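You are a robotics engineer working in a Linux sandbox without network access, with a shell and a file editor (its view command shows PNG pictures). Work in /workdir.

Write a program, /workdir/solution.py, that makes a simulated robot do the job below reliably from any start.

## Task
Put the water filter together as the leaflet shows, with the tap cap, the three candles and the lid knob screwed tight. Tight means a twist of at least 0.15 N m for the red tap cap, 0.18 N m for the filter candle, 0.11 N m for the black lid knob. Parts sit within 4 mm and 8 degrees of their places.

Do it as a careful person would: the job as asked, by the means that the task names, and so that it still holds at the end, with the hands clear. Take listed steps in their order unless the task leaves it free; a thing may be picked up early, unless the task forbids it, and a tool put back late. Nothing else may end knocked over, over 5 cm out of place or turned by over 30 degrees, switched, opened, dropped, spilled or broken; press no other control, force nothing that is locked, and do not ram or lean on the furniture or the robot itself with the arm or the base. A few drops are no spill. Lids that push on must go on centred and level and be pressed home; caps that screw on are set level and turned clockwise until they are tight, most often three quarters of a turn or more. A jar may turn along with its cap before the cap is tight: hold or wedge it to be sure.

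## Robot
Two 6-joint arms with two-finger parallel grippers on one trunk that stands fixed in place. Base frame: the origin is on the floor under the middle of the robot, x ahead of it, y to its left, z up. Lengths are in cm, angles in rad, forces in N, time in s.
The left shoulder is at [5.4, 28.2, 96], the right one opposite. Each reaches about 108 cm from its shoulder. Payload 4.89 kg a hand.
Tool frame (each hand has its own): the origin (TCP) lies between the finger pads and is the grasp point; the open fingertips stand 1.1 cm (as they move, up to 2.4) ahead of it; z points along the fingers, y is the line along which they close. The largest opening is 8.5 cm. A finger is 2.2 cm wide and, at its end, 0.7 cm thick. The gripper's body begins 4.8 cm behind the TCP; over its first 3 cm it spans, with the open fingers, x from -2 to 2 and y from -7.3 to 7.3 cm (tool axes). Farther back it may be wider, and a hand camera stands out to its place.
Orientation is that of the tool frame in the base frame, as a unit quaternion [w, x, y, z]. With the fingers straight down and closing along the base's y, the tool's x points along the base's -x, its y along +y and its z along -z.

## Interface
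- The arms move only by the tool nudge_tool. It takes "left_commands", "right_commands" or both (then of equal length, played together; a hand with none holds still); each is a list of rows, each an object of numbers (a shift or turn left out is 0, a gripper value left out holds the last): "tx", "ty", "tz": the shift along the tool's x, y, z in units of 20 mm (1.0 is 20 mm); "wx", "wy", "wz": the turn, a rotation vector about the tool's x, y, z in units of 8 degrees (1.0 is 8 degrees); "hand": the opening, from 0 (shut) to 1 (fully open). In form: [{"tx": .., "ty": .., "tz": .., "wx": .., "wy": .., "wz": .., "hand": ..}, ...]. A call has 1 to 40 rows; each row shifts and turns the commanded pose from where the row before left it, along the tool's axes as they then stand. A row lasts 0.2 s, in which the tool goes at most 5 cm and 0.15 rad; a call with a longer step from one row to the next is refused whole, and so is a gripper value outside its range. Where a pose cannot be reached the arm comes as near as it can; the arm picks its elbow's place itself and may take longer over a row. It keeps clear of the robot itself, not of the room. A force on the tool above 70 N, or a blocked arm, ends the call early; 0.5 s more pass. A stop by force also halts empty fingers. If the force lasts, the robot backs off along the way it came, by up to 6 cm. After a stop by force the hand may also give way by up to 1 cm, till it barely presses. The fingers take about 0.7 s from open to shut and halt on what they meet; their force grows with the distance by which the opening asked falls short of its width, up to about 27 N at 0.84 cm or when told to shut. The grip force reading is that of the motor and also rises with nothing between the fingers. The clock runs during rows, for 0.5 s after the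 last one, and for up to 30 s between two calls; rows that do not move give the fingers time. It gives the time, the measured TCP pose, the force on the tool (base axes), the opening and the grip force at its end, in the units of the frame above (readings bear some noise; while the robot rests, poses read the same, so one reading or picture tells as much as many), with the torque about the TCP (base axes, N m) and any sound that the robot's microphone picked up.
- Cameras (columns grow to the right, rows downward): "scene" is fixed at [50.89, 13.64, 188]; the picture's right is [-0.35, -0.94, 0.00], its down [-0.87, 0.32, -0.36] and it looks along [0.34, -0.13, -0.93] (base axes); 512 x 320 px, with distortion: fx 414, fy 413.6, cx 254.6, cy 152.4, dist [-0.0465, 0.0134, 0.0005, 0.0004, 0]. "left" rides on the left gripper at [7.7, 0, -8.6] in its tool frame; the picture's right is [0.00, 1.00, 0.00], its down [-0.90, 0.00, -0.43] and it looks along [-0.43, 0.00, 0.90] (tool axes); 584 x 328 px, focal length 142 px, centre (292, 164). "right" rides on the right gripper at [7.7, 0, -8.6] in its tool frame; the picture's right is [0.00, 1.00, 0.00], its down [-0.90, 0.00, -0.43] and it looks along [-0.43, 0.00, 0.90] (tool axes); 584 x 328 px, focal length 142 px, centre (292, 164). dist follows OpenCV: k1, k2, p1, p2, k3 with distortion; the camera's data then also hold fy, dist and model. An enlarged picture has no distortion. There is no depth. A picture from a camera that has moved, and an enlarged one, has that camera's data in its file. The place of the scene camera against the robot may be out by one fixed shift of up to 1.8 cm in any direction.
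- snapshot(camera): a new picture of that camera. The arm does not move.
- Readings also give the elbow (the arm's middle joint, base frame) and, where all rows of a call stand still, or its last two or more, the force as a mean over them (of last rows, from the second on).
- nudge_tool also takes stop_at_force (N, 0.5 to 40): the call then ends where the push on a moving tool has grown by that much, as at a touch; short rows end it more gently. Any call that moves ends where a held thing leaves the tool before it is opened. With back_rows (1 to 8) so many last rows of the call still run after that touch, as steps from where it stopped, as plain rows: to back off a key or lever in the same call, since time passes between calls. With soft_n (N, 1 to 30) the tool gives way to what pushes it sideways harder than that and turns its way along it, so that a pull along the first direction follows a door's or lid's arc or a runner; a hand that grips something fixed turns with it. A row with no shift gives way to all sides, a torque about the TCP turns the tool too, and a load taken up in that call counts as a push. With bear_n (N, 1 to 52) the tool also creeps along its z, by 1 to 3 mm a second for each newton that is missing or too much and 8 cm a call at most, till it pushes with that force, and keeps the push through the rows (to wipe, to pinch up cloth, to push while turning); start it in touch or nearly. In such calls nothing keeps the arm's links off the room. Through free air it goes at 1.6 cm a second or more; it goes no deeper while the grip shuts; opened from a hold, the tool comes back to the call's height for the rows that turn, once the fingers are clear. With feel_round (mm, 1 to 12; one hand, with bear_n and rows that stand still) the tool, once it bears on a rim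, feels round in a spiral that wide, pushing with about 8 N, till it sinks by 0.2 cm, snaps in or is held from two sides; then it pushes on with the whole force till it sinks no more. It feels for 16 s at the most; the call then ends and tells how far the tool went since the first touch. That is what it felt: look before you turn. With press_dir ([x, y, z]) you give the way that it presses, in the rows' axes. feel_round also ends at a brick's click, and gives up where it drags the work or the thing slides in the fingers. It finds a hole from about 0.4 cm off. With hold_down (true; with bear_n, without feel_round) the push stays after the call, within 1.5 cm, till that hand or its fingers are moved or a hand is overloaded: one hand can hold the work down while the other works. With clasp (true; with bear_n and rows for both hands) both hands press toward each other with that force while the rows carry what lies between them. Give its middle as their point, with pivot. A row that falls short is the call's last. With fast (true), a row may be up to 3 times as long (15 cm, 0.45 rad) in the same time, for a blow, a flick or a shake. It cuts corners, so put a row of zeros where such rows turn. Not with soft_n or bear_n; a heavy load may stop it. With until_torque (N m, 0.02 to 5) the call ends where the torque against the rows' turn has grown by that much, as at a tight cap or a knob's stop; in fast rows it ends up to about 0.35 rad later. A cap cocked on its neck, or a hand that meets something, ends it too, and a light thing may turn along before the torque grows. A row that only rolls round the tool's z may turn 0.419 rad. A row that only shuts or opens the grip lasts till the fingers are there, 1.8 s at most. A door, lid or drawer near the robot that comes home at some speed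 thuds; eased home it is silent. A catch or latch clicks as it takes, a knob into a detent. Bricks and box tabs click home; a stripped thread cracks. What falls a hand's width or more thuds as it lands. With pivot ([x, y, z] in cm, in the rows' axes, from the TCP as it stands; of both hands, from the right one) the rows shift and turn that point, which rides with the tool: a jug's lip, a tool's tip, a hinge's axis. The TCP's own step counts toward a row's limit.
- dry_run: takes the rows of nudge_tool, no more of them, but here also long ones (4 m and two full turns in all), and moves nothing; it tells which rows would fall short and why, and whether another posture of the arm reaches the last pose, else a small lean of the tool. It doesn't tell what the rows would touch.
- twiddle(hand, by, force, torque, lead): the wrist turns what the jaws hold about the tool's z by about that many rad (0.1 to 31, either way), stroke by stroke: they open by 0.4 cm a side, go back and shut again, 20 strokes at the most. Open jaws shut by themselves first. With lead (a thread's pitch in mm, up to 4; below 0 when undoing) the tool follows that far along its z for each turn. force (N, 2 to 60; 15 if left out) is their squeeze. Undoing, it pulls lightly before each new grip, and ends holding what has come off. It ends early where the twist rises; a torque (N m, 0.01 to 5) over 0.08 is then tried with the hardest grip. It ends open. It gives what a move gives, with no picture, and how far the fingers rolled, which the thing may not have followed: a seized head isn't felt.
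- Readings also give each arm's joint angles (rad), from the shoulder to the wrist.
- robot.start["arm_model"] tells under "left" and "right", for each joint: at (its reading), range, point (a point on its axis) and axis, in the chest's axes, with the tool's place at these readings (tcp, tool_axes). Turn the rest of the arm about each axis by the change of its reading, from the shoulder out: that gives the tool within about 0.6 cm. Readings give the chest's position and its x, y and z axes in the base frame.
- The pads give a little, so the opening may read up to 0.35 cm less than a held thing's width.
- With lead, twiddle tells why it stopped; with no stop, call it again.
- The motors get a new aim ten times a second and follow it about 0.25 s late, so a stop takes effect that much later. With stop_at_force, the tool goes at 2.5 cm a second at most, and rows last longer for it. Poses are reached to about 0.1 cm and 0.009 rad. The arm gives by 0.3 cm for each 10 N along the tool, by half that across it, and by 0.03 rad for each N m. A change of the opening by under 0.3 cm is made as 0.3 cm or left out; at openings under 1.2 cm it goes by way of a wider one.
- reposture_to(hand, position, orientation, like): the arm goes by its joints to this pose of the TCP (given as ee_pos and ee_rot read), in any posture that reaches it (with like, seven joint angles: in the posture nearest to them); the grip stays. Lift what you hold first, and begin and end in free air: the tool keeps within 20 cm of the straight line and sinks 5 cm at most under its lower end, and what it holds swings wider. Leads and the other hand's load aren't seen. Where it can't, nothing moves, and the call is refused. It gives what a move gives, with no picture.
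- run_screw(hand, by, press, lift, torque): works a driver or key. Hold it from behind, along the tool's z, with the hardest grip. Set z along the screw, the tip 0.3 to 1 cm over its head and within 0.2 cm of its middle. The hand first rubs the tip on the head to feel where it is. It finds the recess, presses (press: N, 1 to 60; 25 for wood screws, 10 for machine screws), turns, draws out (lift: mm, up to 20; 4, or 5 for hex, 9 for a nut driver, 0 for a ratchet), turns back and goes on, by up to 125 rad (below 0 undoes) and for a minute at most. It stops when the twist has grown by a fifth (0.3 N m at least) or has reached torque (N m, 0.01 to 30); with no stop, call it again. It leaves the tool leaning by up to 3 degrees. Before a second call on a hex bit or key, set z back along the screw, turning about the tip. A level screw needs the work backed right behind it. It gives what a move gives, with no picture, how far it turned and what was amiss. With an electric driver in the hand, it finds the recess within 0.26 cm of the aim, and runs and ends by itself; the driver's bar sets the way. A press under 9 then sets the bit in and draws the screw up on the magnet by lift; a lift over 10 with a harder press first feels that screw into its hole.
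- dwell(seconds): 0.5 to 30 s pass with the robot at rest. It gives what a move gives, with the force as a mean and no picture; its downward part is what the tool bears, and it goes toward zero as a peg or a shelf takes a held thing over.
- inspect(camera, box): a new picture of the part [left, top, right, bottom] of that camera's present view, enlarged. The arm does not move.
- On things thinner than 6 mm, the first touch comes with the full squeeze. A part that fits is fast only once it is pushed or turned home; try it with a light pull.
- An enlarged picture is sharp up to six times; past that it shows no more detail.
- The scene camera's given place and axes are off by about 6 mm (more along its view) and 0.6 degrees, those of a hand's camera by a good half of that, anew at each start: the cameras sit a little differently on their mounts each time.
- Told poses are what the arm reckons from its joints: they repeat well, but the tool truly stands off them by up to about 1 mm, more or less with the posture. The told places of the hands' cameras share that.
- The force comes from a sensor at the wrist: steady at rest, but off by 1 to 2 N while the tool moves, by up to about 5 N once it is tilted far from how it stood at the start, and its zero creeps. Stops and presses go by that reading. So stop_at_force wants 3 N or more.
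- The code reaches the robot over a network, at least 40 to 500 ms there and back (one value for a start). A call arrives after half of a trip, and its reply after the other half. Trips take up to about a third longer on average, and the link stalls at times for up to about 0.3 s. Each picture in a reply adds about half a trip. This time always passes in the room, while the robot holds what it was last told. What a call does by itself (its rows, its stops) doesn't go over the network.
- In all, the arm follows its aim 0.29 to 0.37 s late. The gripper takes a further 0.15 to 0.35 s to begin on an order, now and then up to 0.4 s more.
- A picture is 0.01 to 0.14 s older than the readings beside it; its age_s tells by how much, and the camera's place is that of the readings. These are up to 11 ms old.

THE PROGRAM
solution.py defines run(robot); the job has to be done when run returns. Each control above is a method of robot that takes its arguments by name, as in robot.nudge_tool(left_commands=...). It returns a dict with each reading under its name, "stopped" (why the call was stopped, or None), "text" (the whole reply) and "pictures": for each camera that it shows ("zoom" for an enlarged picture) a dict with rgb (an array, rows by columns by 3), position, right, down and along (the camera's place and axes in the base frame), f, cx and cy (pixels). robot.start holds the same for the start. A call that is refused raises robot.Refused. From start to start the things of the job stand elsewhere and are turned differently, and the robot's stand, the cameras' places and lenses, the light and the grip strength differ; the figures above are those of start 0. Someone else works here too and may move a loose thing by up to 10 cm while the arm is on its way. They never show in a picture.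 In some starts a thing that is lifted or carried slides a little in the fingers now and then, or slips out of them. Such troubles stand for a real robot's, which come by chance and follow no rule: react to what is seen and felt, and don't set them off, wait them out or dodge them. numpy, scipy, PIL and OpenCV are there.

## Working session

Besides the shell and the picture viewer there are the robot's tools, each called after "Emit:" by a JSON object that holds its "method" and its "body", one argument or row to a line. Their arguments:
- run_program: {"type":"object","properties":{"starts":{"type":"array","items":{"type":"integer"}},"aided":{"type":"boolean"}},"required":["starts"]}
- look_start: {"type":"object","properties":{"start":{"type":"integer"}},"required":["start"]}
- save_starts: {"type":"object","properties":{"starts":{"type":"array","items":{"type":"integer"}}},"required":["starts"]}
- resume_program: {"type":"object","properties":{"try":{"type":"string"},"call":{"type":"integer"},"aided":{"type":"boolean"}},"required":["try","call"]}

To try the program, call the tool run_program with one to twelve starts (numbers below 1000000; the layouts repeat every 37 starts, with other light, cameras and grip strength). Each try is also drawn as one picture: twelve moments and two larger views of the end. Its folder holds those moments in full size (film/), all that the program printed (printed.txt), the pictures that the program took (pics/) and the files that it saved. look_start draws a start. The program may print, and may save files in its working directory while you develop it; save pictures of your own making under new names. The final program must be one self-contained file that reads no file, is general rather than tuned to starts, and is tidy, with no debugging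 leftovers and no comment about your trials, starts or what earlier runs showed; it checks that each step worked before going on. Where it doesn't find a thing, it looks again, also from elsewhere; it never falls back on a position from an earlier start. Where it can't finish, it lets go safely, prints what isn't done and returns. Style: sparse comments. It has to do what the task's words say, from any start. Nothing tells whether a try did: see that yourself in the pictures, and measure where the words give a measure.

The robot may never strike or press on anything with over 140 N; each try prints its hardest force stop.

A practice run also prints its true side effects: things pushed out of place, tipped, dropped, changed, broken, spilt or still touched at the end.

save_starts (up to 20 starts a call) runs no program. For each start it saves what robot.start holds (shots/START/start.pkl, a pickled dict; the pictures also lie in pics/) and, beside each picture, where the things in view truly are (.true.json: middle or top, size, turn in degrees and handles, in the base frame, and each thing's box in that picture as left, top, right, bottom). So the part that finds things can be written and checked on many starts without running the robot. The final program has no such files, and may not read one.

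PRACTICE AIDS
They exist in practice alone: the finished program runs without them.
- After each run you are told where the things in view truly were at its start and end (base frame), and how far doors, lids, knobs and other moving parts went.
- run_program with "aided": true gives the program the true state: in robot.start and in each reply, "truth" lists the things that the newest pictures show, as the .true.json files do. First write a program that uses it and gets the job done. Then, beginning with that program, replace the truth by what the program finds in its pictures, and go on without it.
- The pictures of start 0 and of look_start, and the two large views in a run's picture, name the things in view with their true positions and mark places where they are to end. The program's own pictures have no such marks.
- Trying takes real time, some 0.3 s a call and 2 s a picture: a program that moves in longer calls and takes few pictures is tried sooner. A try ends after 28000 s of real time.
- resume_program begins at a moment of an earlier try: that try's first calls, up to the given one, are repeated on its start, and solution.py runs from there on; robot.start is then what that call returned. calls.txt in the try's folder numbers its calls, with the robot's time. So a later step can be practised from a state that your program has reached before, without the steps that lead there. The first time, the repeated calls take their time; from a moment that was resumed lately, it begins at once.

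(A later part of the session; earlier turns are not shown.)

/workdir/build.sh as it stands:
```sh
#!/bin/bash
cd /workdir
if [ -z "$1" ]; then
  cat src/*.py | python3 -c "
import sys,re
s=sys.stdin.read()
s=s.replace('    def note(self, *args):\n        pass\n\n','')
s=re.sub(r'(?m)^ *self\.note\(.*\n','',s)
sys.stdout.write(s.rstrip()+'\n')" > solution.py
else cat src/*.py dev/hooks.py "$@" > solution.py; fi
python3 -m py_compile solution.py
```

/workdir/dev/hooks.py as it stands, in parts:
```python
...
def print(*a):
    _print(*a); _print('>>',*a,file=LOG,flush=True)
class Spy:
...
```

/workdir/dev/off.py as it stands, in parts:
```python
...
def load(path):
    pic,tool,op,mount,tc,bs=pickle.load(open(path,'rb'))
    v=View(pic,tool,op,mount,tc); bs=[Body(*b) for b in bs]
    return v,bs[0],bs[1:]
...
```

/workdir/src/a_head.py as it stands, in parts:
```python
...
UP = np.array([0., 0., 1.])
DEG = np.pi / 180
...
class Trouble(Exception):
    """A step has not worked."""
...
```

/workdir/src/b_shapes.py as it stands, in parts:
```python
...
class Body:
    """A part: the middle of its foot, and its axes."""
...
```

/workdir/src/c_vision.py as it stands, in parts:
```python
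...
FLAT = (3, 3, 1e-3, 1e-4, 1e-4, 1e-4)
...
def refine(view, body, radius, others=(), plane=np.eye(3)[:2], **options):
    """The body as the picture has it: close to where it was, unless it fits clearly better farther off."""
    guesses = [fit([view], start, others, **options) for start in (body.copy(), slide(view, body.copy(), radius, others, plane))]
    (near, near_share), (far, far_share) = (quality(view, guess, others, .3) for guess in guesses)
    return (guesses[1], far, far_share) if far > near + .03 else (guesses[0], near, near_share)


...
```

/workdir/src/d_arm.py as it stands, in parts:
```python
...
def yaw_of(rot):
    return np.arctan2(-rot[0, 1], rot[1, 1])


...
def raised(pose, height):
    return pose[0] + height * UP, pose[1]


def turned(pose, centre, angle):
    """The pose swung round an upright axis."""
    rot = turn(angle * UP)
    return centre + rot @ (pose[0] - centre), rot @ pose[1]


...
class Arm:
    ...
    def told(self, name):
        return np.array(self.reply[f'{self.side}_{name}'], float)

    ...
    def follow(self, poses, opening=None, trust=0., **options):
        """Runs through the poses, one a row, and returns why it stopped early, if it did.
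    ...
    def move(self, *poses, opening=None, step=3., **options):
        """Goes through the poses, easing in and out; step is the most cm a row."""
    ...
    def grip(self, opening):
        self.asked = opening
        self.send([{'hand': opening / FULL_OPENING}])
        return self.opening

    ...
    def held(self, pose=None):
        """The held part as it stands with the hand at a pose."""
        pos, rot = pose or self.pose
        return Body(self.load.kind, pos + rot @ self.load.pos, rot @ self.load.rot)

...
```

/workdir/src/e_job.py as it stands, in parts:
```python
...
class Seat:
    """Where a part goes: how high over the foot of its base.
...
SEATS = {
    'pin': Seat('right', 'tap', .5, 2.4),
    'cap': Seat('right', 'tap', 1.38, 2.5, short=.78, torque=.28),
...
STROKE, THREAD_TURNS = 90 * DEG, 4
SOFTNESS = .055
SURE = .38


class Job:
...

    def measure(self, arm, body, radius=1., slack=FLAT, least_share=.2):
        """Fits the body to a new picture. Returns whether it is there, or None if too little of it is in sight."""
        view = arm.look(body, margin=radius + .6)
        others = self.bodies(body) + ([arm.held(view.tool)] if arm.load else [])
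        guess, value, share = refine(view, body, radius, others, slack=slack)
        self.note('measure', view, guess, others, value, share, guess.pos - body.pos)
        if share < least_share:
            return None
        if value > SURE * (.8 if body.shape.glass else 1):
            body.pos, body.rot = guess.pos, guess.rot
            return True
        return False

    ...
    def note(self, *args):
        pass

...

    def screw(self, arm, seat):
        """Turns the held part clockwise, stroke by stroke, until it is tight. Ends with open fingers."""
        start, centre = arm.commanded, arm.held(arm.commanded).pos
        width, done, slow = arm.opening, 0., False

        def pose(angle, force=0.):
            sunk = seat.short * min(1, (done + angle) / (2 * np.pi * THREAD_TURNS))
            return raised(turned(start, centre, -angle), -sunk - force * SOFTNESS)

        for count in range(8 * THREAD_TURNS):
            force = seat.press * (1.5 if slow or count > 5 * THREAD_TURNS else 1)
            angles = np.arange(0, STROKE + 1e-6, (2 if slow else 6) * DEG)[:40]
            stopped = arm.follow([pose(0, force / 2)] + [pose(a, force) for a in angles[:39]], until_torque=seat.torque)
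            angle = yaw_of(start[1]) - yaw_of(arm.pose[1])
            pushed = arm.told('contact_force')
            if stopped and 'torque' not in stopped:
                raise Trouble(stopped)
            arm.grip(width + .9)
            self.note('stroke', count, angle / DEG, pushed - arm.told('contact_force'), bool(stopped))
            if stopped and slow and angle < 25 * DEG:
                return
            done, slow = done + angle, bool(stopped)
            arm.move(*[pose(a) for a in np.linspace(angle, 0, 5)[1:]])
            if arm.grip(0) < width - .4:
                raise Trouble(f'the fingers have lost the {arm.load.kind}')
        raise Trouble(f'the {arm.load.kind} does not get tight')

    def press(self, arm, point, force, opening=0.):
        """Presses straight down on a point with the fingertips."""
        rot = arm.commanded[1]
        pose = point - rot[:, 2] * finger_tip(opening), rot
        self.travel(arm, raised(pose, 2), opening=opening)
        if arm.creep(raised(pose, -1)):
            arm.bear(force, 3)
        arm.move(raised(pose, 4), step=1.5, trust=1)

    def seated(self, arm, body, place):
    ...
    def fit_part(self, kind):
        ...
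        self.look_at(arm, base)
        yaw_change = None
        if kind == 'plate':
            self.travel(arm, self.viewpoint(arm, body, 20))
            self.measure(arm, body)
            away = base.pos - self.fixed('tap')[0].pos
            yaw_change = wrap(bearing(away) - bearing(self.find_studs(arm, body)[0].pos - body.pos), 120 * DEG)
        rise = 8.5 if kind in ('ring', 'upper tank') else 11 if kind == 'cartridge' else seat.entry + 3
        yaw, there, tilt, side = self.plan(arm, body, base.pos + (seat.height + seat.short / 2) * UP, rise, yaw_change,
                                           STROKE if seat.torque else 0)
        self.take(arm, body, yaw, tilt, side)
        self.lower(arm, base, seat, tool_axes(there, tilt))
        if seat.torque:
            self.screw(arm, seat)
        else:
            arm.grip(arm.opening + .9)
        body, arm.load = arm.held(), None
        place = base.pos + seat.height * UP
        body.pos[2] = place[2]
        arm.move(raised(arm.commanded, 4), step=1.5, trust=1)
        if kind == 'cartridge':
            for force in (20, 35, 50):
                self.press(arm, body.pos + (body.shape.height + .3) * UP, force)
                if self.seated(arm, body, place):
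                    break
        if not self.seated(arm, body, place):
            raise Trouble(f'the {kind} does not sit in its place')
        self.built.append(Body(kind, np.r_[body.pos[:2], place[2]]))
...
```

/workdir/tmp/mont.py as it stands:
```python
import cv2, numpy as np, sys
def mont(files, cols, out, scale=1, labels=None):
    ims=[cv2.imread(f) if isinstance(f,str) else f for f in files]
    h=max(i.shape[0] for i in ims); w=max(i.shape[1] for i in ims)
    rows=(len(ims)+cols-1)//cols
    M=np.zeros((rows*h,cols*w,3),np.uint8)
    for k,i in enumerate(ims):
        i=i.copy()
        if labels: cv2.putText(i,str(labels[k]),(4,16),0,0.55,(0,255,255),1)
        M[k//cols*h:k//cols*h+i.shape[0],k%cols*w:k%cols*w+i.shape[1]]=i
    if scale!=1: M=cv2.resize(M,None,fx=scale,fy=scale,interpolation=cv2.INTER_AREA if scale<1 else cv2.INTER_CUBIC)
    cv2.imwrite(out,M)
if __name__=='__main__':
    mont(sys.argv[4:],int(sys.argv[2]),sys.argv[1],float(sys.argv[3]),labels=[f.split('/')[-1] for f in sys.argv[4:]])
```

```bash
cd /workdir && ls runs/026*/pics | wc -l; ls runs/026*/pics | head -20; sed -n 66,90p runs/026*/calls.txt | cut -c1-220; ls -l --time-style=full-iso runs/026*/state_* | awk '{print $7,$9}'; cat runs/026*/printed.txt | head; cat dev/explib.py
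```

```text
276
000_left.json
000_left.png
000_right.json
000_right.png
000_scene.json
000_scene.png
005_zoom.json
005_zoom.png
006_zoom.json
006_zoom.png
007_zoom.json
007_zoom.png
011_zoom.json
011_zoom.png
012_zoom.json
012_zoom.png
013_zoom.json
013_zoom.png
016_zoom.json
016_zoom.png
66 121.0 s inspect
67 122.2 s nudge_tool
68 122.3 s inspect
69 123.9 s nudge_tool
70 125.1 s nudge_tool
71 127.3 s nudge_tool
72 131.5 s nudge_tool
73 133.3 s nudge_tool
74 137.3 s nudge_tool
75 138.7 s nudge_tool
76 142.8 s nudge_tool
77 144.6 s nudge_tool
78 148.6 s nudge_tool
79 150.0 s nudge_tool
80 154.2 s nudge_tool
81 156.0 s nudge_tool
82 160.0 s nudge_tool
83 161.4 s nudge_tool
84 165.6 s nudge_tool
85 167.4 s nudge_tool
86 171.3 s nudge_tool
87 172.7 s nudge_tool
88 176.9 s nudge_tool
89 178.7 s nudge_tool
90 182.7 s nudge_tool
09:46:26.816486895 runs/026_start1/state_00_030.pkl
09:46:49.013649062 runs/026_start1/state_01_052.pkl
09:50:22.189467297 runs/026_start1/state_02_143.pkl
09:51:05.118142042 runs/026_start1/state_03_173.pkl
09:51:43.722692104 runs/026_start1/state_04_200.pkl
09:52:24.478836265 runs/026_start1/state_05_228.pkl
09:52:52.519265881 runs/026_start1/state_06_249.pkl
09:53:32.566259875 runs/026_start1/state_07_277.pkl
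10:00:11.680237913 runs/026_start1/state_08_368.pkl
10:06:18.602969367 runs/026_start1/state_09_458.pkl
10:12:53.309061642 runs/026_start1/state_10_549.pkl
10:13:32.864547385 runs/026_start1/state_11_571.pkl
10:14:10.180871545 runs/026_start1/state_12_593.pkl
10:14:38.096981992 runs/026_start1/state_13_613.pkl
10:15:11.164453844 runs/026_start1/state_14_634.pkl
The filter is put together.
real 2434 cpu 37
import time, pickle
import numpy as np, cv2
from scipy.spatial.transform import Rotation as Rot
R0=np.diag([-1.,1,-1])
def ori(yaw,tilt,roll=0): return Rot.from_euler('z',yaw,degrees=True).as_matrix()@Rot.from_euler('y',-tilt,degrees=True).as_matrix()@R0@Rot.from_euler('z',roll,degrees=True).as_matrix()
def quat(q): return Rot.from_quat([q[1],q[2],q[3],q[0]]).as_matrix()
class X:
    def __init__(s,robot):
        s.r=robot; s.last=robot.start; s.n=0; s.pics=dict(robot.start.get('pictures',{}))
    def pose(s,side): return np.array(s.last[side+'_ee_pos']),quat(s.last[side+'_ee_rot'])
    def call(s,name,**kw):
        t=time.time(); r=getattr(s.r,name)(**kw)
        if 'left_ee_pos' in r: s.last=r
        s.pics.update(r.get('pictures',{}))
        return r
    def rows(s,side,p,R,hand=None,step=4,turn=.14):
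        p0,Ra=s.pose(side); w=Rot.from_matrix(Ra.T@R).as_rotvec()
        n=int(max(1,np.ceil(np.linalg.norm(p-p0)/step),np.ceil(np.linalg.norm(w)/turn)))
        out=[]
        for k in range(n):
            Rk=Ra@Rot.from_rotvec(w*k/n).as_matrix(); t=Rk.T@(p-p0)/n/2; v=w/n/np.radians(8)
            row=dict(zip(('tx','ty','tz','wx','wy','wz'),map(float,[*t,*v])))
            if hand is not None: row['hand']=hand
            out.append(row)
        return out
    def go(s,side,p,R=None,hand=None,step=4,say=True,**kw):
        p=np.array(p,float); R=s.pose(side)[1] if R is None else R
        r=s.call('nudge_tool',**{side+'_commands':s.rows(side,p,R,hand,step)},**kw)
        q,Q=s.pose(side)
        if say: print(side,'go',np.round(p,2),'err',np.round(q-p,2),np.round(Rot.from_matrix(Q@R.T).as_rotvec(),4),'F',r[side+'_contact_force'],r[side+'_ft_torque'],'op',r[side+'_opening'],r[side+'_finger_force'],r['stopped'],'t',r['clock'])
        return r
    def zoom(s,side,c,rad,name=None):
        p,R=s.pose(side); pos=p+R@[7.7,0,-8.6]; d=R.T@(np.array(c)-pos)
        z=d@[-.4293,0,.9031]; u=292+142.5*d[1]/z; v=164+142.5*(d@[-.9031,0,-.4293])/z
        h=max(142.5*rad/z,27.3); w=h*584/328
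        u=np.clip(u,w,584-w); v=np.clip(v,h,328-h)
        r=s.call('inspect',camera=side,box=[int(max(0,u-w)),int(max(0,v-h)),int(min(584,u+w)),int(min(328,v+h))])
        pic=r['pictures']['zoom']; pic['pose']=(p,R); pic['truth']=r.get('truth')
        if name: pickle.dump(pic,open(name+'.pkl','wb')); cv2.imwrite(name+'.png',pic['rgb'][...,::-1])
        return r
```

```bash
cd /workdir && for d in runs/008*; do echo $d $(ls -l --time-style=full-iso -tr $d/* | grep -v '^total' | grep '^-' | awk '{print $7}' | cut -c1-8 | sort | sed -n '1p;$p' | tr '\n' ' ') $(wc -l < $d/calls.txt); done; df -h /workdir | tail -1; du -sh runs; cat dev/kin.py dev/off.py; ls shots/2; cat shots/2/pics/*scene.true.json | head -c 3000
```

```text
runs/008_start0 00:00:00 05:56:51 6
runs/008_start1 00:00:00 05:57:12 6
runs/008_start11 00:00:00 05:56:50 6
runs/008_start12 00:00:00 05:56:21 6
runs/008_start13 00:00:00 05:56:06 6
runs/008_start16 00:00:00 05:56:52 6
runs/008_start17 00:00:00 05:56:21 6
runs/008_start19 00:00:00 05:56:23 6
runs/008_start3 00:00:00 05:56:43 6
runs/008_start6 00:00:00 05:57:04 6
runs/008_start7 00:00:00 05:57:11 6
runs/008_start9 00:00:00 05:57:13 6
/dev/vda        252G  2.0G   80G   3% /
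568M	runs
import numpy as np, pickle
from scipy.spatial.transform import Rotation as Rot
d=pickle.load(open('shots/0/start.pkl','rb'))
R0=np.diag([-1.,1,-1])
def ori(yaw,tilt): return Rot.from_euler('z',yaw).as_matrix()@Rot.from_euler('y',-tilt).as_matrix()@R0
def stretch(side,p,R):
    m=d['arm_model'][side]; P=np.array(m['point']); A=np.array(m['axis']); tcp=np.array(m['tcp']); T=np.array(m['tool_axes'])
    base=P[0]+[0,0,96]
    off=(tcp-P[0])@A[1]
    flange=(P[5]-tcp)@T[2]
    fw=(tcp-P[5])@np.cross(A[1],[0,0,1])
    w=p+R[:,2]*flange-base
    a=np.arctan2(w[1],w[0])-np.arcsin(off/np.hypot(*w[:2]))
    lat=np.array([-np.sin(a),np.cos(a),0])
    ax=np.cross(R[:,2],lat); ax/=np.linalg.norm(ax)
    w1=w-ax*fw-lat*off
    l1=np.linalg.norm(np.cross(P[3]-P[1],A[1])); l2=np.linalg.norm(np.cross(P[4]-P[3],A[1]))
    return np.linalg.norm(w1), l1+l2, np.degrees(a), off, flange, fw
if __name__=='__main__':
    print(stretch('left',np.array([66.49,25.97,103.69]),R0))
    for name,side,p in [('washer','left',(109.6,39,75.8)),('washer place','left',(92,-3,90)),('knob','right',(100.5,-40,76)),('sieve','right',(97,-22,76)),('cart over','right',(89,-2,96)),('cart','right',(89,-2,84)),('candle','right',(93,0,94)),('candle over','right',(93,0,103)),('knob place','right',(89,-2,105)),('lid place','left',(89,-3,104)),('plate','left',(100.8,20,76)),('tap','right',(77,-3,85))]:
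        a=stretch(side,np.array(p),R0)[2]
        print(name,round(a),[round(stretch(side,np.array(p),ori(np.radians(a),np.radians(t)))[0],1) for t in (0,10,20,30,40,50)])
import glob,pickle,sys
src=''.join(open(f).read() for f in sorted(glob.glob('/workdir/src/*.py')))
exec(src)
np.set_printoptions(precision=3,suppress=True,linewidth=200)
sys.path.insert(0,'/workdir/tmp')
from mont import mont
def load(path):
    pic,tool,op,mount,tc,bs=pickle.load(open(path,'rb'))
    v=View(pic,tool,op,mount,tc); bs=[Body(*b) for b in bs]
    return v,bs[0],bs[1:]
def draw(v,b,others=(),s=2,gamma=.6):
    im=cv2.resize((255*(v.rgb[...,::-1]/255.)**gamma).astype('u1'),None,fx=s,fy=s,interpolation=cv2.INTER_CUBIC)
    for bb in (b if isinstance(b,list) else [b]):
        for p in Outline(v,bb,others).pixels: cv2.circle(im,(int(((p[0]+.5)*s-.5)*16),int(((p[1]+.5)*s-.5)*16)),14,(255,0,255),-1,cv2.LINE_AA,4)
    return im
pics
start.pkl
{"time_s": 0.0, "things": [{"name": "steel lower tank", "centre": [83.3, -3.4, 80.2], "size": [16.0, 21.0, 12.5], "yaw": -90.0, "tilt": 0, "foot_top_z": [74.0, 86.5], "box": [240, 126, 299, 209]}, {"name": "orange valve pin", "centre": [62.9, -4.2, 75.7], "size": [1.2, 1.2, 3.4], "yaw": -56.0, "tilt": 0, "foot_top_z": [74.0, 77.4]}, {"name": "mineral cartridge", "centre": [64.8, -24.1, 77.4], "size": [4.5, 4.5, 6.8], "yaw": -66.0, "tilt": 0, "foot_top_z": [74.0, 80.7], "box": [346, 219, 369, 239]}, {"name": "candle plate", "centre": [93.7, 18.5, 75.6], "size": [15.8, 15.8, 3.3], "yaw": -100.0, "tilt": 0, "foot_top_z": [74.0, 77.3], "box": [160, 122, 216, 176]}, {"name": "black washer", "centre": [103.7, 36.8, 75.5], "size": [3.2, 3.0, 0.5], "yaw": -76.0, "tilt": 0, "foot_top_z": [75.3, 75.8], "box": [116, 117, 128, 129]}, {"name": "black washer", "centre":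 [97.3, 35.3, 75.5], "size": [3.2, 3.0, 0.5], "yaw": -76.0, "tilt": 0, "foot_top_z": [75.3, 75.8], "box": [122, 137, 134, 148]}, {"name": "black washer", "centre": [91.0, 33.8, 75.5], "size": [3.2, 3.0, 0.5], "yaw": -76.0, "tilt": 0, "foot_top_z": [75.3, 75.8], "box": [129, 158, 141, 169]}, {"name": "yellow sealing ring", "centre": [75.9, 41.9, 74.4], "size": [15.8, 15.8, 0.9], "yaw": -109.0, "tilt": 0, "foot_top_z": [74.0, 74.9], "box": [80, 192, 138, 251]}, {"name": "clear upper tank", "centre": [71.4, -42.5, 79.0], "size": [15.0, 15.0, 10.0], "yaw": -102.0, "tilt": 0, "foot_top_z": [74.0, 84.0], "box": [388, 163, 452, 214]}, {"name": "blue sieve", "centre": [94.6, -23.4, 74.9], "size": [15.6, 15.6, 1.8], "yaw": -91.0, "tilt": 0, "foot_top_z": [74.0, 75.8], "box": [306, 100, 361, 152]}, {"name": "steel lid", "centre": [71.9, 15.4, 76.1], "size": [15.6, 15.6, 4.2], "yaw": -92.0, "tilt": 0, "foot_top_z": [74.0, 78.2], "box": [177, 194, 236, 253]}, {"name": "red tap cap", "centre": [66.8, -16.8, 75.5], "size": [3.1, 3.1, 3.0], "yaw": -78.0, "tilt": 0, "foot_top_z": [74.0, 77.0], "box": [321, 219, 334, 232]}, {"name": "filter candle", "centre": [81.9, -15.3, 77.6], "size": [3.6, 3.5, 7.2], "yaw": -80.0, "tilt": 0, "foot_top_z": [74.0, 81.2], "box": [306, 162, 322, 180]}, {"name": "filter candle", "centre": [77.4, -22.1, 77.6], "size": [3.6, 3.5, 7.2], "yaw": -119.0, "tilt": 0, "foot_top_z": [74.0, 81.2], "box": [333, 175, 350, 193]}, {"name": "filter candle", "centre": [74.5, -28.4, 77.6], "size": [3.6, 3.5, 7.2], "yaw": -105.0, "tilt": 0, "foot_top_z": [74.0, 81.2], "box": [357, 182, 375, 199]}, {"name": "black lid knob", "centre": [94.0, -37.2, 75.2], "size": [3.2, 3.2, 2.5], "yaw": -61.0, "tilt": 0, "foot_top_z": [74.0, 76.5], "box": [374, 116, 387, 129]}]}
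```

View /workdir/runs/026_start1/film.png

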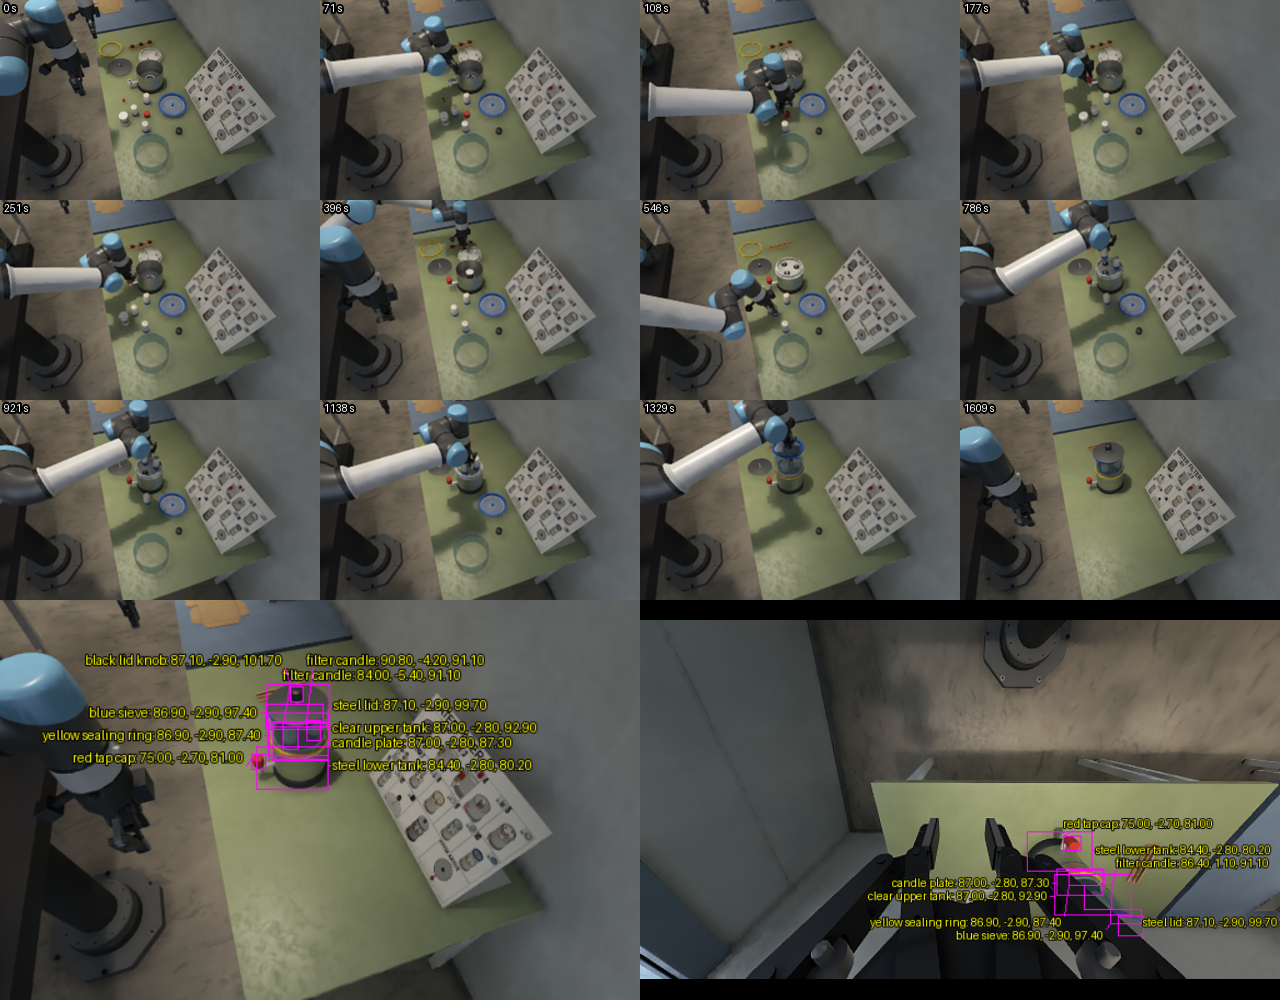

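```bash
cd /workdir && cp -r src tmp/src_026 && python3 - <<'EOF'
import re
p='src/e_job.py'; s=open(p).read()
a=s.index("    def screw(self, arm, seat):"); b=s.index("    def press(self, arm, point")
s=s[:a]+'''    def screw(self, arm, seat):
        """Turns the held part clockwise, stroke by stroke, until it is tight. Ends with open fingers."""
        start, centre = arm.commanded, arm.held(arm.commanded).pos
        width, done, slow, drift = arm.opening, 0., False, np.zeros(3)

        def pose(angle, force=0.):
            sunk = seat.short * min(1, (done + angle) / (2 * np.pi * THREAD_TURNS))
            pos, rot = turned(start, centre, -angle)
            return pos + drift - (sunk + force * SOFTNESS) * UP, rot

        for count in range(8 * THREAD_TURNS):
            force = seat.press * (1.5 if slow or count > 5 * THREAD_TURNS else 1)
            step = 2 if slow else 8.15 if done < 2 * np.pi * THREAD_TURNS - 1.2 * STROKE else 5
            angles = np.arange(0, STROKE + 1e-6, step * DEG)[:37]
            stopped = arm.follow([arm.commanded, pose(0, force / 2)] + [pose(a, force) for a in angles], 0.,
                                 until_torque=seat.torque)
            angle = yaw_of(start[1]) - yaw_of(arm.pose[1])
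            self.note('stroke', count, angle / DEG, arm.told('contact_force'), bool(stopped), self.robot.t)
            if stopped and 'torque' not in stopped:
                raise Trouble(stopped)
            if arm.opening < width - .4:
                raise Trouble(f'the fingers have lost the {arm.load.kind}')
            if stopped and slow and angle < 25 * DEG or count >= QUICK:
                arm.grip(width + .9)
                return
            back = np.linspace(angle, 0, int(max(angle, 0) / (8.4 * DEG)) + 2)
            arm.follow([arm.commanded] + [pose(a) for a in back[1:]], width + .9)
            done, slow = done + angle, bool(stopped)
            if count % 3 == 1:
                body = Body(arm.load.kind, arm.held().pos)
                if self.measure(arm, body, .3, (1, 1, .3, 1e-4, 1e-4, 1e-4), held=True):
                    drift += (body.pos - arm.held().pos) * [1, 1, 0]
                    arm.follow([pose(0)])
        raise Trouble(f'the {arm.load.kind} does not get tight')

'''+s[b:]
s=s.replace("def measure(self, arm, body, radius=1., slack=FLAT, least_share=.2):","def measure(self, arm, body, radius=1., slack=FLAT, least_share=.2, held=False):")
s=s.replace("([arm.held(view.tool)] if arm.load else [])\n        guess, value, share = refine(view, body, radius","([arm.held(view.tool)] if arm.load and not held else [])\n        guess, value, share = refine(view, body, radius")
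s=s.replace("'pin': Seat('right', 'tap', .5, 2.4),","'pin': Seat('right', 'tap', .5, 2.4, short=.6),")
s=s.replace("base.pos + (seat.height + seat.short / 2) * UP, rise","base.pos + (seat.height + seat.short * (not seat.torque)) * UP, rise")
s=s.replace("SURE = .38\n","SURE = .38\nQUICK = 99\n")
s=s.replace("""        body.pos[2] = place[2]
        arm.move(raised(arm.commanded, 4), step=1.5, trust=1)""","""        if seat.torque and QUICK < 99:
            place = place + seat.short * (1 - (QUICK + 1) / 16) * UP
        body.pos[2] = place[2]
        arm.move(raised(arm.commanded, 4), step=1.5, trust=1)""")
open(p,'w').write(s)
EOF
cat > dev/quick.py <<'EOF'
QUICK=1
_run=run
def run(robot):
    t=time.time(); _run(Spy(robot)); print('real %.0f cpu %.0f'%(time.time()-t,time.process_time()))
EOF
./build.sh dev/quick.py
```

```text
(no output)
```

Emit:
{"method": "run_program", "body": {
  "starts": [2,3,4,5,6,7,8,14]
}}

```text
start 2: the program ran to its end; ended at 772 s after 379 calls; force stops 0; side effects: none; picture: runs/027_start2/film.png
truly, at the start (base frame, cm): steel lower tank middle [83.3, -3.4, 80.2], turned -90.0 degrees; orange valve pin middle [62.9, -4.2, 75.7], turned -56.0 degrees; mineral cartridge middle [64.8, -24.1, 77.4], turned -66.0 degrees; candle plate middle [93.7, 18.5, 75.6], turned -100.0 degrees; black washer middle [103.7, 36.8, 75.5], turned -76.0 degrees; black washer middle [97.3, 35.3, 75.5], turned -76.0 degrees; black washer middle [91.0, 33.8, 75.5], turned -76.0 degrees; yellow sealing ring middle [75.9, 41.9, 74.4], turned -109.0 degrees; clear upper tank middle [71.4, -42.5, 79.0], turned -102.0 degrees; blue sieve middle [94.6, -23.4, 74.9], turned -91.0 degrees; steel lid middle [71.9, 15.4, 76.1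], turned -92.0 degrees; red tap cap middle [66.8, -16.8, 75.5], turned -78.0 degrees; filter candle middle [81.9, -15.3, 77.6], turned -80.0 degrees; filter candle middle [77.4, -22.1, 77.6], turned -119.0 degrees; filter candle middle [74.5, -28.4, 77.6], turned -105.0 degrees; black lid knob middle [94.0, -37.2, 75.2], turned -61.0 degrees
truly, at the end (base frame, cm): steel lower tank middle [83.1, -3.4, 80.2], turned -89.0 degrees; orange valve pin middle [73.7, -3.6, 80.3], turned -48.0 degrees; mineral cartridge middle [85.6, -3.3, 80.8], turned -54.0 degrees; candle plate middle [85.5, -3.4, 87.3], turned -93.0 degrees; black washer middle [83.3, -6.9, 87.2], turned 164.0 degrees; black washer middle [83.7, 0.1, 87.2], turned -151.0 degrees; black washer middle [89.5, -3.7, 87.2], turned -92.0 degrees; yellow sealing ring middle [85.5, -3.4, 87.4], turned 149.0 degrees; clear upper tank middle [85.6, -3.4, 92.9], turned -22.0 degrees; blue sieve middle [85.6, -3.4, 97.4], turned -78.0 degrees; steel lid middle [85.7, -3.5, 99.7], turned -113.0 degrees; red tap cap middle [73.7, -3.6, 81.7], turned -167.0 degrees; filter candle middle [83.4, -6.8, 91.8], turned 157.0 degrees; filter candle middle [83.7, 0.1, 91.8], turned 86.0 degrees; filter candle middle [89.5, -3.6, 91.8], turned 102.0 degrees; black lid knob middle [85.7, -3.5, 102.1], turned -167.0 degrees
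The filter is put together.
real 742 cpu 38

start 3: the program ran to its end; ended at 362 s after 213 calls; force stops 0; side effects: none; picture: runs/027_start3/film.png
truly, at the start (base frame, cm): steel lower tank middle [82.1, -3.1, 80.2], turned -94.0 degrees; orange valve pin middle [72.3, -14.8, 75.7], turned -70.0 degrees; mineral cartridge middle [71.7, -26.9, 77.4], turned -105.0 degrees; candle plate middle [89.9, 18.6, 75.6], turned -85.0 degrees; black washer middle [109.6, 34.5, 75.5], turned -82.0 degrees; black washer middle [103.1, 33.5, 75.5], turned -82.0 degrees; black washer middle [96.7, 32.6, 75.5], turned -82.0 degrees; yellow sealing ring middle [74.6, 39.7, 74.4], turned -81.0 degrees; clear upper tank middle [83.0, -48.2, 79.0], turned -78.0 degrees; blue sieve middle [91.9, -21.6, 74.9], turned -92.0 degrees; steel lid middle [69.7, 17.9, 76.1], turned -90.0 degrees; red tap cap middle [62.7, -10.4, 75.5], turned -95.0 degrees; filter candle middle [80.0, -16.4, 77.6], turned -74.0 degrees; filter candle middle [80.2, -24.1, 77.6], turned -76.0 degrees; filter candle middle [83.7, -33.5, 77.6], turned -107.0 degrees; black lid knob middle [94.2, -35.2, 75.2], turned -80.0 degrees
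truly, at the end (base frame, cm): steel lower tank middle [82.0, -3.1, 80.2], turned -93.0 degrees; orange valve pin middle [72.6, -2.6, 80.3], turned -57.0 degrees; mineral cartridge middle [84.4, -3.2, 80.8], turned -87.0 degrees; candle plate middle [84.4, -3.2, 87.3], turned -95.0 degrees; black washer middle [109.6, 34.5, 75.5], turned -82.0 degrees; black washer middle [103.1, 33.5, 75.5], turned -82.0 degrees; black washer middle [88.4, -3.6, 87.2], turned -101.0 degrees; yellow sealing ring middle [74.6, 39.7, 74.4], turned -81.0 degrees; clear upper tank middle [83.0, -48.2, 79.0], turned -78.0 degrees; blue sieve middle [91.9, -21.6, 74.9], turned -92.0 degrees; steel lid middle [69.7, 17.9, 76.1], turned -90.0 degrees; red tap cap middle [72.6, -2.5, 81.7], turned 114.0 degrees; filter candle middle [80.0, -16.4, 77.6], turned -74.0 degrees; filter candle middle [80.2, -24.1, 77.6], turned -76.0 degrees; filter candle middle [83.7, -33.5, 77.6], turned -107.0 degrees; black lid knob middle [94.2, -35.2, 75.2], turned -80.0 degrees
washer: the washer does not sit in its place
washer: cannot find: washer
washer: cannot find: washer
Stopped: cannot find: washer. Not done: washer, washer, washer, candle, candle, candle, ring, upper tank, sieve, lid, knob.
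real 355 cpu 33

start 4: the program ran to its end; ended at 456 s after 240 calls; force stops 0; side effects: none; picture: runs/027_start4/film.png
truly, at the start (base frame, cm): steel lower tank middle [83.3, -3.4, 80.2], turned -94.0 degrees; orange valve pin middle [67.2, -1.9, 75.7], turned -61.0 degrees; mineral cartridge middle [74.0, -26.0, 77.4], turned -97.0 degrees; candle plate middle [93.4, 17.9, 75.6], turned -109.0 degrees; black washer middle [96.7, 39.3, 75.5], turned -66.0 degrees; black washer middle [90.8, 36.6, 75.5], turned -66.0 degrees; black washer middle [84.8, 33.9, 75.5], turned -66.0 degrees; yellow sealing ring middle [70.3, 36.8, 74.4], turned -89.0 degrees; clear upper tank middle [75.9, -42.0, 79.0], turned -85.0 degrees; blue sieve middle [95.1, -23.0, 74.9], turned -86.0 degrees; steel lid middle [69.7, 15.8, 76.1], turned -92.0 degrees; red tap cap middle [64.4, -17.7, 75.5], turned -115.0 degrees; filter candle middle [82.8, -17.3, 77.6], turned -80.0 degrees; filter candle middle [75.3, -16.8, 77.6], turned -86.0 degrees; filter candle middle [81.0, -24.9, 77.6], turned -118.0 degrees; black lid knob middle [95.4, -40.0, 75.2], turned -123.0 degrees
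truly, at the end (base frame, cm): steel lower tank middle [83.2, -3.4, 80.2], turned -94.0 degrees; orange valve pin middle [73.8, -2.8, 80.3], turned -61.0 degrees; mineral cartridge middle [85.8, -3.5, 80.8], turned -72.0 degrees; candle plate middle [85.7, -3.5, 87.3], turned -95.0 degrees; black washer middle [96.7, 39.2, 75.5], turned -66.0 degrees; black washer middle [90.9, 36.5, 75.5], turned -66.0 degrees; black washer middle [89.7, -3.9, 87.2], turned -91.0 degrees; yellow sealing ring middle [70.3, 36.8, 74.4], turned -89.0 degrees; clear upper tank middle [75.9, -42.0, 79.0], turned -85.0 degrees; blue sieve middle [95.1, -23.0, 74.9], turned -86.0 degrees; steel lid middle [69.7, 15.8, 76.1], turned -92.0 degrees; red tap cap middle [73.8, -2.8, 81.7], turned 96.0 degrees; filter candle middle [82.8, -17.3, 77.6], turned -80.0 degrees; filter candle middle [75.3, -16.8, 77.6], turned -86.0 degrees; filter candle middle [81.0, -24.9, 77.6], turned -118.0 degrees; black lid knob middle [95.4, -40.0, 75.2], turned -123.0 degrees
   [124 nudge_tool] stopped in row 5 (left hand): the held thing left the tool; the commanded pose is now the measured one
plate: stopped in row 5 (left hand): the held thing left the tool; the commanded pose is now the measured one
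washer: the stud is not where it was
washer: the stud is not where it was
washer: the stud is not where it was
Stopped: the stud is not where it was. Not done: washer, washer, candle, candle, candle, ring, upper tank, sieve, lid, knob.
real 418 cpu 33

start 5: the program ran to its end; ended at 641 s after 387 calls; force stops 0; side effects: none; picture: runs/027_start5/film.png
truly, at the start (base frame, cm): steel lower tank middle [83.9, -3.6, 80.2], turned -92.0 degrees; orange valve pin middle [67.8, -7.7, 75.7], turned -109.0 degrees; mineral cartridge middle [69.6, -26.3, 77.4], turned -93.0 degrees; candle plate middle [97.9, 16.6, 75.6], turned -101.0 degrees; black washer middle [100.3, 36.8, 75.5], turned -81.0 degrees; black washer middle [93.9, 35.8, 75.5], turned -81.0 degrees; black washer middle [87.4, 34.8, 75.5], turned -81.0 degrees; yellow sealing ring middle [72.7, 39.3, 74.4], turned -107.0 degrees; clear upper tank middle [72.2, -41.3, 79.0], turned -86.0 degrees; blue sieve middle [94.8, -21.5, 74.9], turned -90.0 degrees; steel lid middle [78.2, 16.3, 76.1], turned -93.0 degrees; red tap cap middle [68.2, -16.6, 75.5], turned -107.0 degrees; filter candle middle [74.0, -16.0, 77.6], turned -89.0 degrees; filter candle middle [82.0, -17.4, 77.6], turned -85.0 degrees; filter candle middle [77.2, -25.4, 77.6], turned -72.0 degrees; black lid knob middle [91.1, -40.2, 75.2], turned -89.0 degrees
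truly, at the end (base frame, cm): steel lower tank middle [83.9, -3.6, 80.2], turned -92.0 degrees; orange valve pin middle [74.4, -3.3, 80.3], turned -112.0 degrees; mineral cartridge middle [86.4, -3.6, 80.8], turned -59.0 degrees; candle plate middle [86.5, -3.6, 87.3], turned -94.0 degrees; black washer middle [84.3, -6.9, 87.2], turned 164.0 degrees; black washer middle [84.7, 0.0, 87.2], turned -151.0 degrees; black washer middle [90.4, -3.9, 87.2], turned -92.0 degrees; yellow sealing ring middle [86.4, -3.6, 87.4], turned 153.0 degrees; clear upper tank middle [86.4, -3.6, 92.9], turned 5.0 degrees; blue sieve middle [86.5, -3.5, 97.4], turned -78.0 degrees; steel lid middle [86.6, -3.5, 99.7], turned -105.0 degrees; red tap cap middle [74.5, -3.3, 81.7], turned 115.0 degrees; filter candle middle [90.4, -3.9, 91.8], turned 144.0 degrees; filter candle middle [84.2, -7.0, 91.8], turned 173.0 degrees; filter candle middle [84.7, -0.1, 91.8], turned 146.0 degrees; black lid knob middle [86.6, -3.5, 102.1], turned 168.0 degrees
The filter is put together.
real 653 cpu 38

start 6: the program ran to its end; ended at 675 s after 387 calls; force stops 0; side effects: none; picture: runs/027_start6/film.png
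truly, at the start (base frame, cm): steel lower tank middle [82.4, -3.2, 80.2], turned -88.0 degrees; orange valve pin middle [74.5, -18.1, 75.7], turned -119.0 degrees; mineral cartridge middle [65.0, -27.4, 77.4], turned -92.0 degrees; candle plate middle [91.1, 17.5, 75.6], turned -95.0 degrees; black washer middle [97.3, 32.4, 75.5], turned -88.0 degrees; black washer middle [90.8, 32.2, 75.5], turned -88.0 degrees; black washer middle [84.3, 31.9, 75.5], turned -88.0 degrees; yellow sealing ring middle [70.8, 38.7, 74.4], turned -85.0 degrees; clear upper tank middle [70.6, -44.2, 79.0], turned -71.0 degrees; blue sieve middle [96.7, -23.6, 74.9], turned -88.0 degrees; steel lid middle [70.9, 15.5, 76.1], turned -87.0 degrees; red tap cap middle [62.5, -13.3, 75.5], turned -80.0 degrees; filter candle middle [82.6, -15.0, 77.6], turned -93.0 degrees; filter candle middle [74.8, -25.3, 77.6], turned -93.0 degrees; filter candle middle [81.5, -30.7, 77.6], turned -80.0 degrees; black lid knob middle [94.3, -39.0, 75.2], turned -62.0 degrees
truly, at the end (base frame, cm): steel lower tank middle [82.3, -3.3, 80.2], turned -88.0 degrees; orange valve pin middle [72.8, -3.7, 80.3], turned -138.0 degrees; mineral cartridge middle [84.9, -3.2, 80.8], turned -74.0 degrees; candle plate middle [84.8, -3.1, 87.3], turned -91.0 degrees; black washer middle [82.8, 0.5, 87.2], turned -152.0 degrees; black washer middle [82.7, -6.6, 87.2], turned -46.0 degrees; black washer middle [88.8, -3.0, 87.2], turned -92.0 degrees; yellow sealing ring middle [84.7, -3.0, 87.4], turned 174.0 degrees; clear upper tank middle [84.7, -3.1, 92.9], turned 12.0 degrees; blue sieve middle [84.8, -3.1, 97.4], turned -74.0 degrees; steel lid middle [84.8, -3.1, 99.7], turned -97.0 degrees; red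 tap cap middle [72.9, -3.7, 81.7], turned 136.0 degrees; filter candle middle [82.8, 0.4, 91.8], turned 37.0 degrees; filter candle middle [88.8, -3.1, 91.8], turned 152.0 degrees; filter candle middle [82.7, -6.5, 91.8], turned 168.0 degrees; black lid knob middle [84.8, -3.1, 102.1], turned -176.0 degrees
The filter is put together.
real 702 cpu 39

start 7: the program ran to its end; ended at 408 s after 234 calls; force stops 0; side effects: none; picture: runs/027_start7/film.png
truly, at the start (base frame, cm): steel lower tank middle [85.3, -3.0, 80.2], turned -96.0 degrees; orange valve pin middle [71.7, -14.5, 75.7], turned -98.0 degrees; mineral cartridge middle [65.2, -26.4, 77.4], turned -124.0 degrees; candle plate middle [94.6, 17.8, 75.6], turned -98.0 degrees; black washer middle [107.7, 32.2, 75.5], turned -105.0 degrees; black washer middle [101.4, 33.9, 75.5], turned -105.0 degrees; black washer middle [95.1, 35.5, 75.5], turned -105.0 degrees; yellow sealing ring middle [74.5, 38.6, 74.4], turned -109.0 degrees; clear upper tank middle [81.4, -48.5, 79.0], turned -98.0 degrees; blue sieve middle [96.5, -24.3, 74.9], turned -92.0 degrees; steel lid middle [69.6, 17.6, 76.1], turned -89.0 degrees; red tap cap middle [70.8, -5.9, 75.5], turned -90.0 degrees; filter candle middle [77.6, -15.9, 77.6], turned -88.0 degrees; filter candle middle [73.5, -25.2, 77.6], turned -82.0 degrees; filter candle middle [82.1, -32.4, 77.6], turned -88.0 degrees; black lid knob middle [87.9, -36.0, 75.2], turned -67.0 degrees
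truly, at the end (base frame, cm): steel lower tank middle [85.2, -3.0, 80.2], turned -95.0 degrees; orange valve pin middle [75.9, -2.2, 80.3], turned -85.0 degrees; mineral cartridge middle [87.8, -3.2, 80.8], turned -109.0 degrees; candle plate middle [87.7, -3.2, 87.3], turned -97.0 degrees; black washer middle [107.7, 32.2, 75.5], turned -105.0 degrees; black washer middle [86.1, 0.5, 87.2], turned -158.0 degrees; black washer middle [91.6, -3.7, 87.2], turned -100.0 degrees; yellow sealing ring middle [74.5, 38.6, 74.4], turned -109.0 degrees; clear upper tank middle [81.4, -48.5, 79.0], turned -98.0 degrees; blue sieve middle [96.5, -24.3, 74.9], turned -92.0 degrees; steel lid middle [69.6, 17.6, 76.1], turned -89.0 degrees; red tap cap middle [75.8, -2.1, 81.7], turned 113.0 degrees; filter candle middle [77.6, -15.9, 77.6], turned -88.0 degrees; filter candle middle [73.5, -25.2, 77.6], turned -82.0 degrees; filter candle middle [82.1, -32.4, 77.6], turned -88.0 degrees; black lid knob middle [87.9, -36.0, 75.2], turned -67.0 degrees
washer: the washer does not sit in its place
washer: cannot find: washer
washer: cannot find: washer
Stopped: cannot find: washer. Not done: washer, washer, candle, candle, candle, ring, upper tank, sieve, lid, knob.
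real 404 cpu 34

start 8: the program ran to its end; ended at 113 s after 55 calls; force stops 0; side effects: none; picture: runs/027_start8/film.png
truly, at the start (base frame, cm): steel lower tank middle [86.2, -3.3, 80.2], turned -88.0 degrees; orange valve pin middle [71.0, 0.1, 75.7], turned -70.0 degrees; mineral cartridge middle [68.1, -24.0, 77.4], turned -89.0 degrees; candle plate middle [100.0, 17.1, 75.6], turned -64.0 degrees; black washer middle [99.9, 33.8, 75.5], turned -90.0 degrees; black washer middle [93.4, 33.7, 75.5], turned -90.0 degrees; black washer middle [86.9, 33.7, 75.5], turned -90.0 degrees; yellow sealing ring middle [73.8, 38.3, 74.4], turned -94.0 degrees; clear upper tank middle [77.2, -42.4, 79.0], turned -84.0 degrees; blue sieve middle [93.6, -22.2, 74.9], turned -96.0 degrees; steel lid middle [78.2, 15.6, 76.1], turned -100.0 degrees; red tap cap middle [69.8, -16.2, 75.5], turned -118.0 degrees; filter candle middle [68.3, -4.7, 77.6], turned -102.0 degrees; filter candle middle [80.3, -17.7, 77.6], turned -85.0 degrees; filter candle middle [72.3, -30.3, 77.6], turned -94.0 degrees; black lid knob middle [90.7, -36.2, 75.2], turned -123.0 degrees
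truly, at the end (base frame, cm): steel lower tank middle [86.2, -3.3, 80.2], turned -88.0 degrees; orange valve pin middle [71.0, 0.1, 75.7], turned -70.0 degrees; mineral cartridge middle [68.1, -24.0, 77.4], turned -89.0 degrees; candle plate middle [100.0, 17.1, 75.6], turned -64.0 degrees; black washer middle [99.9, 33.8, 75.5], turned -90.0 degrees; black washer middle [93.4, 33.7, 75.5], turned -90.0 degrees; black washer middle [86.9, 33.7, 75.5], turned -90.0 degrees; yellow sealing ring middle [73.8, 38.3, 74.4], turned -94.0 degrees; clear upper tank middle [77.2, -42.4, 79.0], turned -84.0 degrees; blue sieve middle [93.6, -22.2, 74.9], turned -96.0 degrees; steel lid middle [78.2, 15.6, 76.1], turned -100.0 degrees; red tap cap middle [69.8, -16.2, 75.5], turned -118.0 degrees; filter candle middle [68.3, -4.7, 77.6], turned -102.0 degrees; filter candle middle [80.3, -17.7, 77.6], turned -85.0 degrees; filter candle middle [72.3, -30.3, 77.6], turned -94.0 degrees; black lid knob middle [90.7, -36.2, 75.2], turned -123.0 degrees
Stopped: cannot calibrate the right camera. Not done: pin, cap, cartridge, plate, washer, washer, washer, candle, candle, candle, ring, upper tank, sieve, lid, knob.
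real 118 cpu 21

start 14: the program ran to its end; ended at 804 s after 381 calls; force stops 0; side effects: none; picture: runs/027_start14/film.png
truly, at the start (base frame, cm): steel lower tank middle [86.5, -1.7, 80.2], turned -89.0 degrees; orange valve pin middle [61.6, -4.4, 75.7], turned -79.0 degrees; mineral cartridge middle [66.9, -28.6, 77.4], turned -96.0 degrees; candle plate middle [94.0, 19.2, 75.6], turned -100.0 degrees; black washer middle [102.8, 35.3, 75.5], turned -85.0 degrees; black washer middle [96.3, 34.7, 75.5], turned -85.0 degrees; black washer middle [89.9, 34.1, 75.5], turned -85.0 degrees; yellow sealing ring middle [72.5, 38.1, 74.4], turned -76.0 degrees; clear upper tank middle [73.3, -47.0, 79.0], turned -120.0 degrees; blue sieve middle [91.5, -23.3, 74.9], turned -86.0 degrees; steel lid middle [74.3, 17.7, 76.1], turned -87.0 degrees; red tap cap middle [68.2, -5.1, 75.5], turned -109.0 degrees; filter candle middle [79.0, -14.2, 77.6], turned -122.0 degrees; filter candle middle [78.8, -22.4, 77.6], turned -118.0 degrees; filter candle middle [78.8, -31.0, 77.6], turned -85.0 degrees; black lid knob middle [95.6, -36.5, 75.2], turned -96.0 degrees
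truly, at the end (base frame, cm): steel lower tank middle [86.4, -1.7, 80.2], turned -89.0 degrees; orange valve pin middle [77.0, -2.0, 80.3], turned -82.0 degrees; mineral cartridge middle [89.0, -1.6, 80.8], turned -78.0 degrees; candle plate middle [88.8, -1.7, 87.3], turned -90.0 degrees; black washer middle [86.8, 1.8, 87.2], turned -150.0 degrees; black washer middle [86.8, -5.2, 87.2], turned 176.0 degrees; black washer middle [92.8, -1.7, 87.2], turned -91.0 degrees; yellow sealing ring middle [88.8, -1.7, 87.4], turned -174.0 degrees; clear upper tank middle [88.9, -1.7, 92.9], turned -17.0 degrees; blue sieve middle [89.0, -1.7, 97.4], turned -62.0 degrees; steel lid middle [88.9, -1.7, 99.7], turned -97.0 degrees; red tap cap middle [77.0, -2.0, 81.7], turned 103.0 degrees; filter candle middle [86.8, 1.7, 91.8], turned 108.0 degrees; filter candle middle [92.8, -1.7, 91.8], turned 126.0 degrees; filter candle middle [86.8, -5.2, 91.8], turned 165.0 degrees; black lid knob middle [88.9, -1.7, 102.1], turned 158.0 degrees
The filter is put together.
real 778 cpu 37
```

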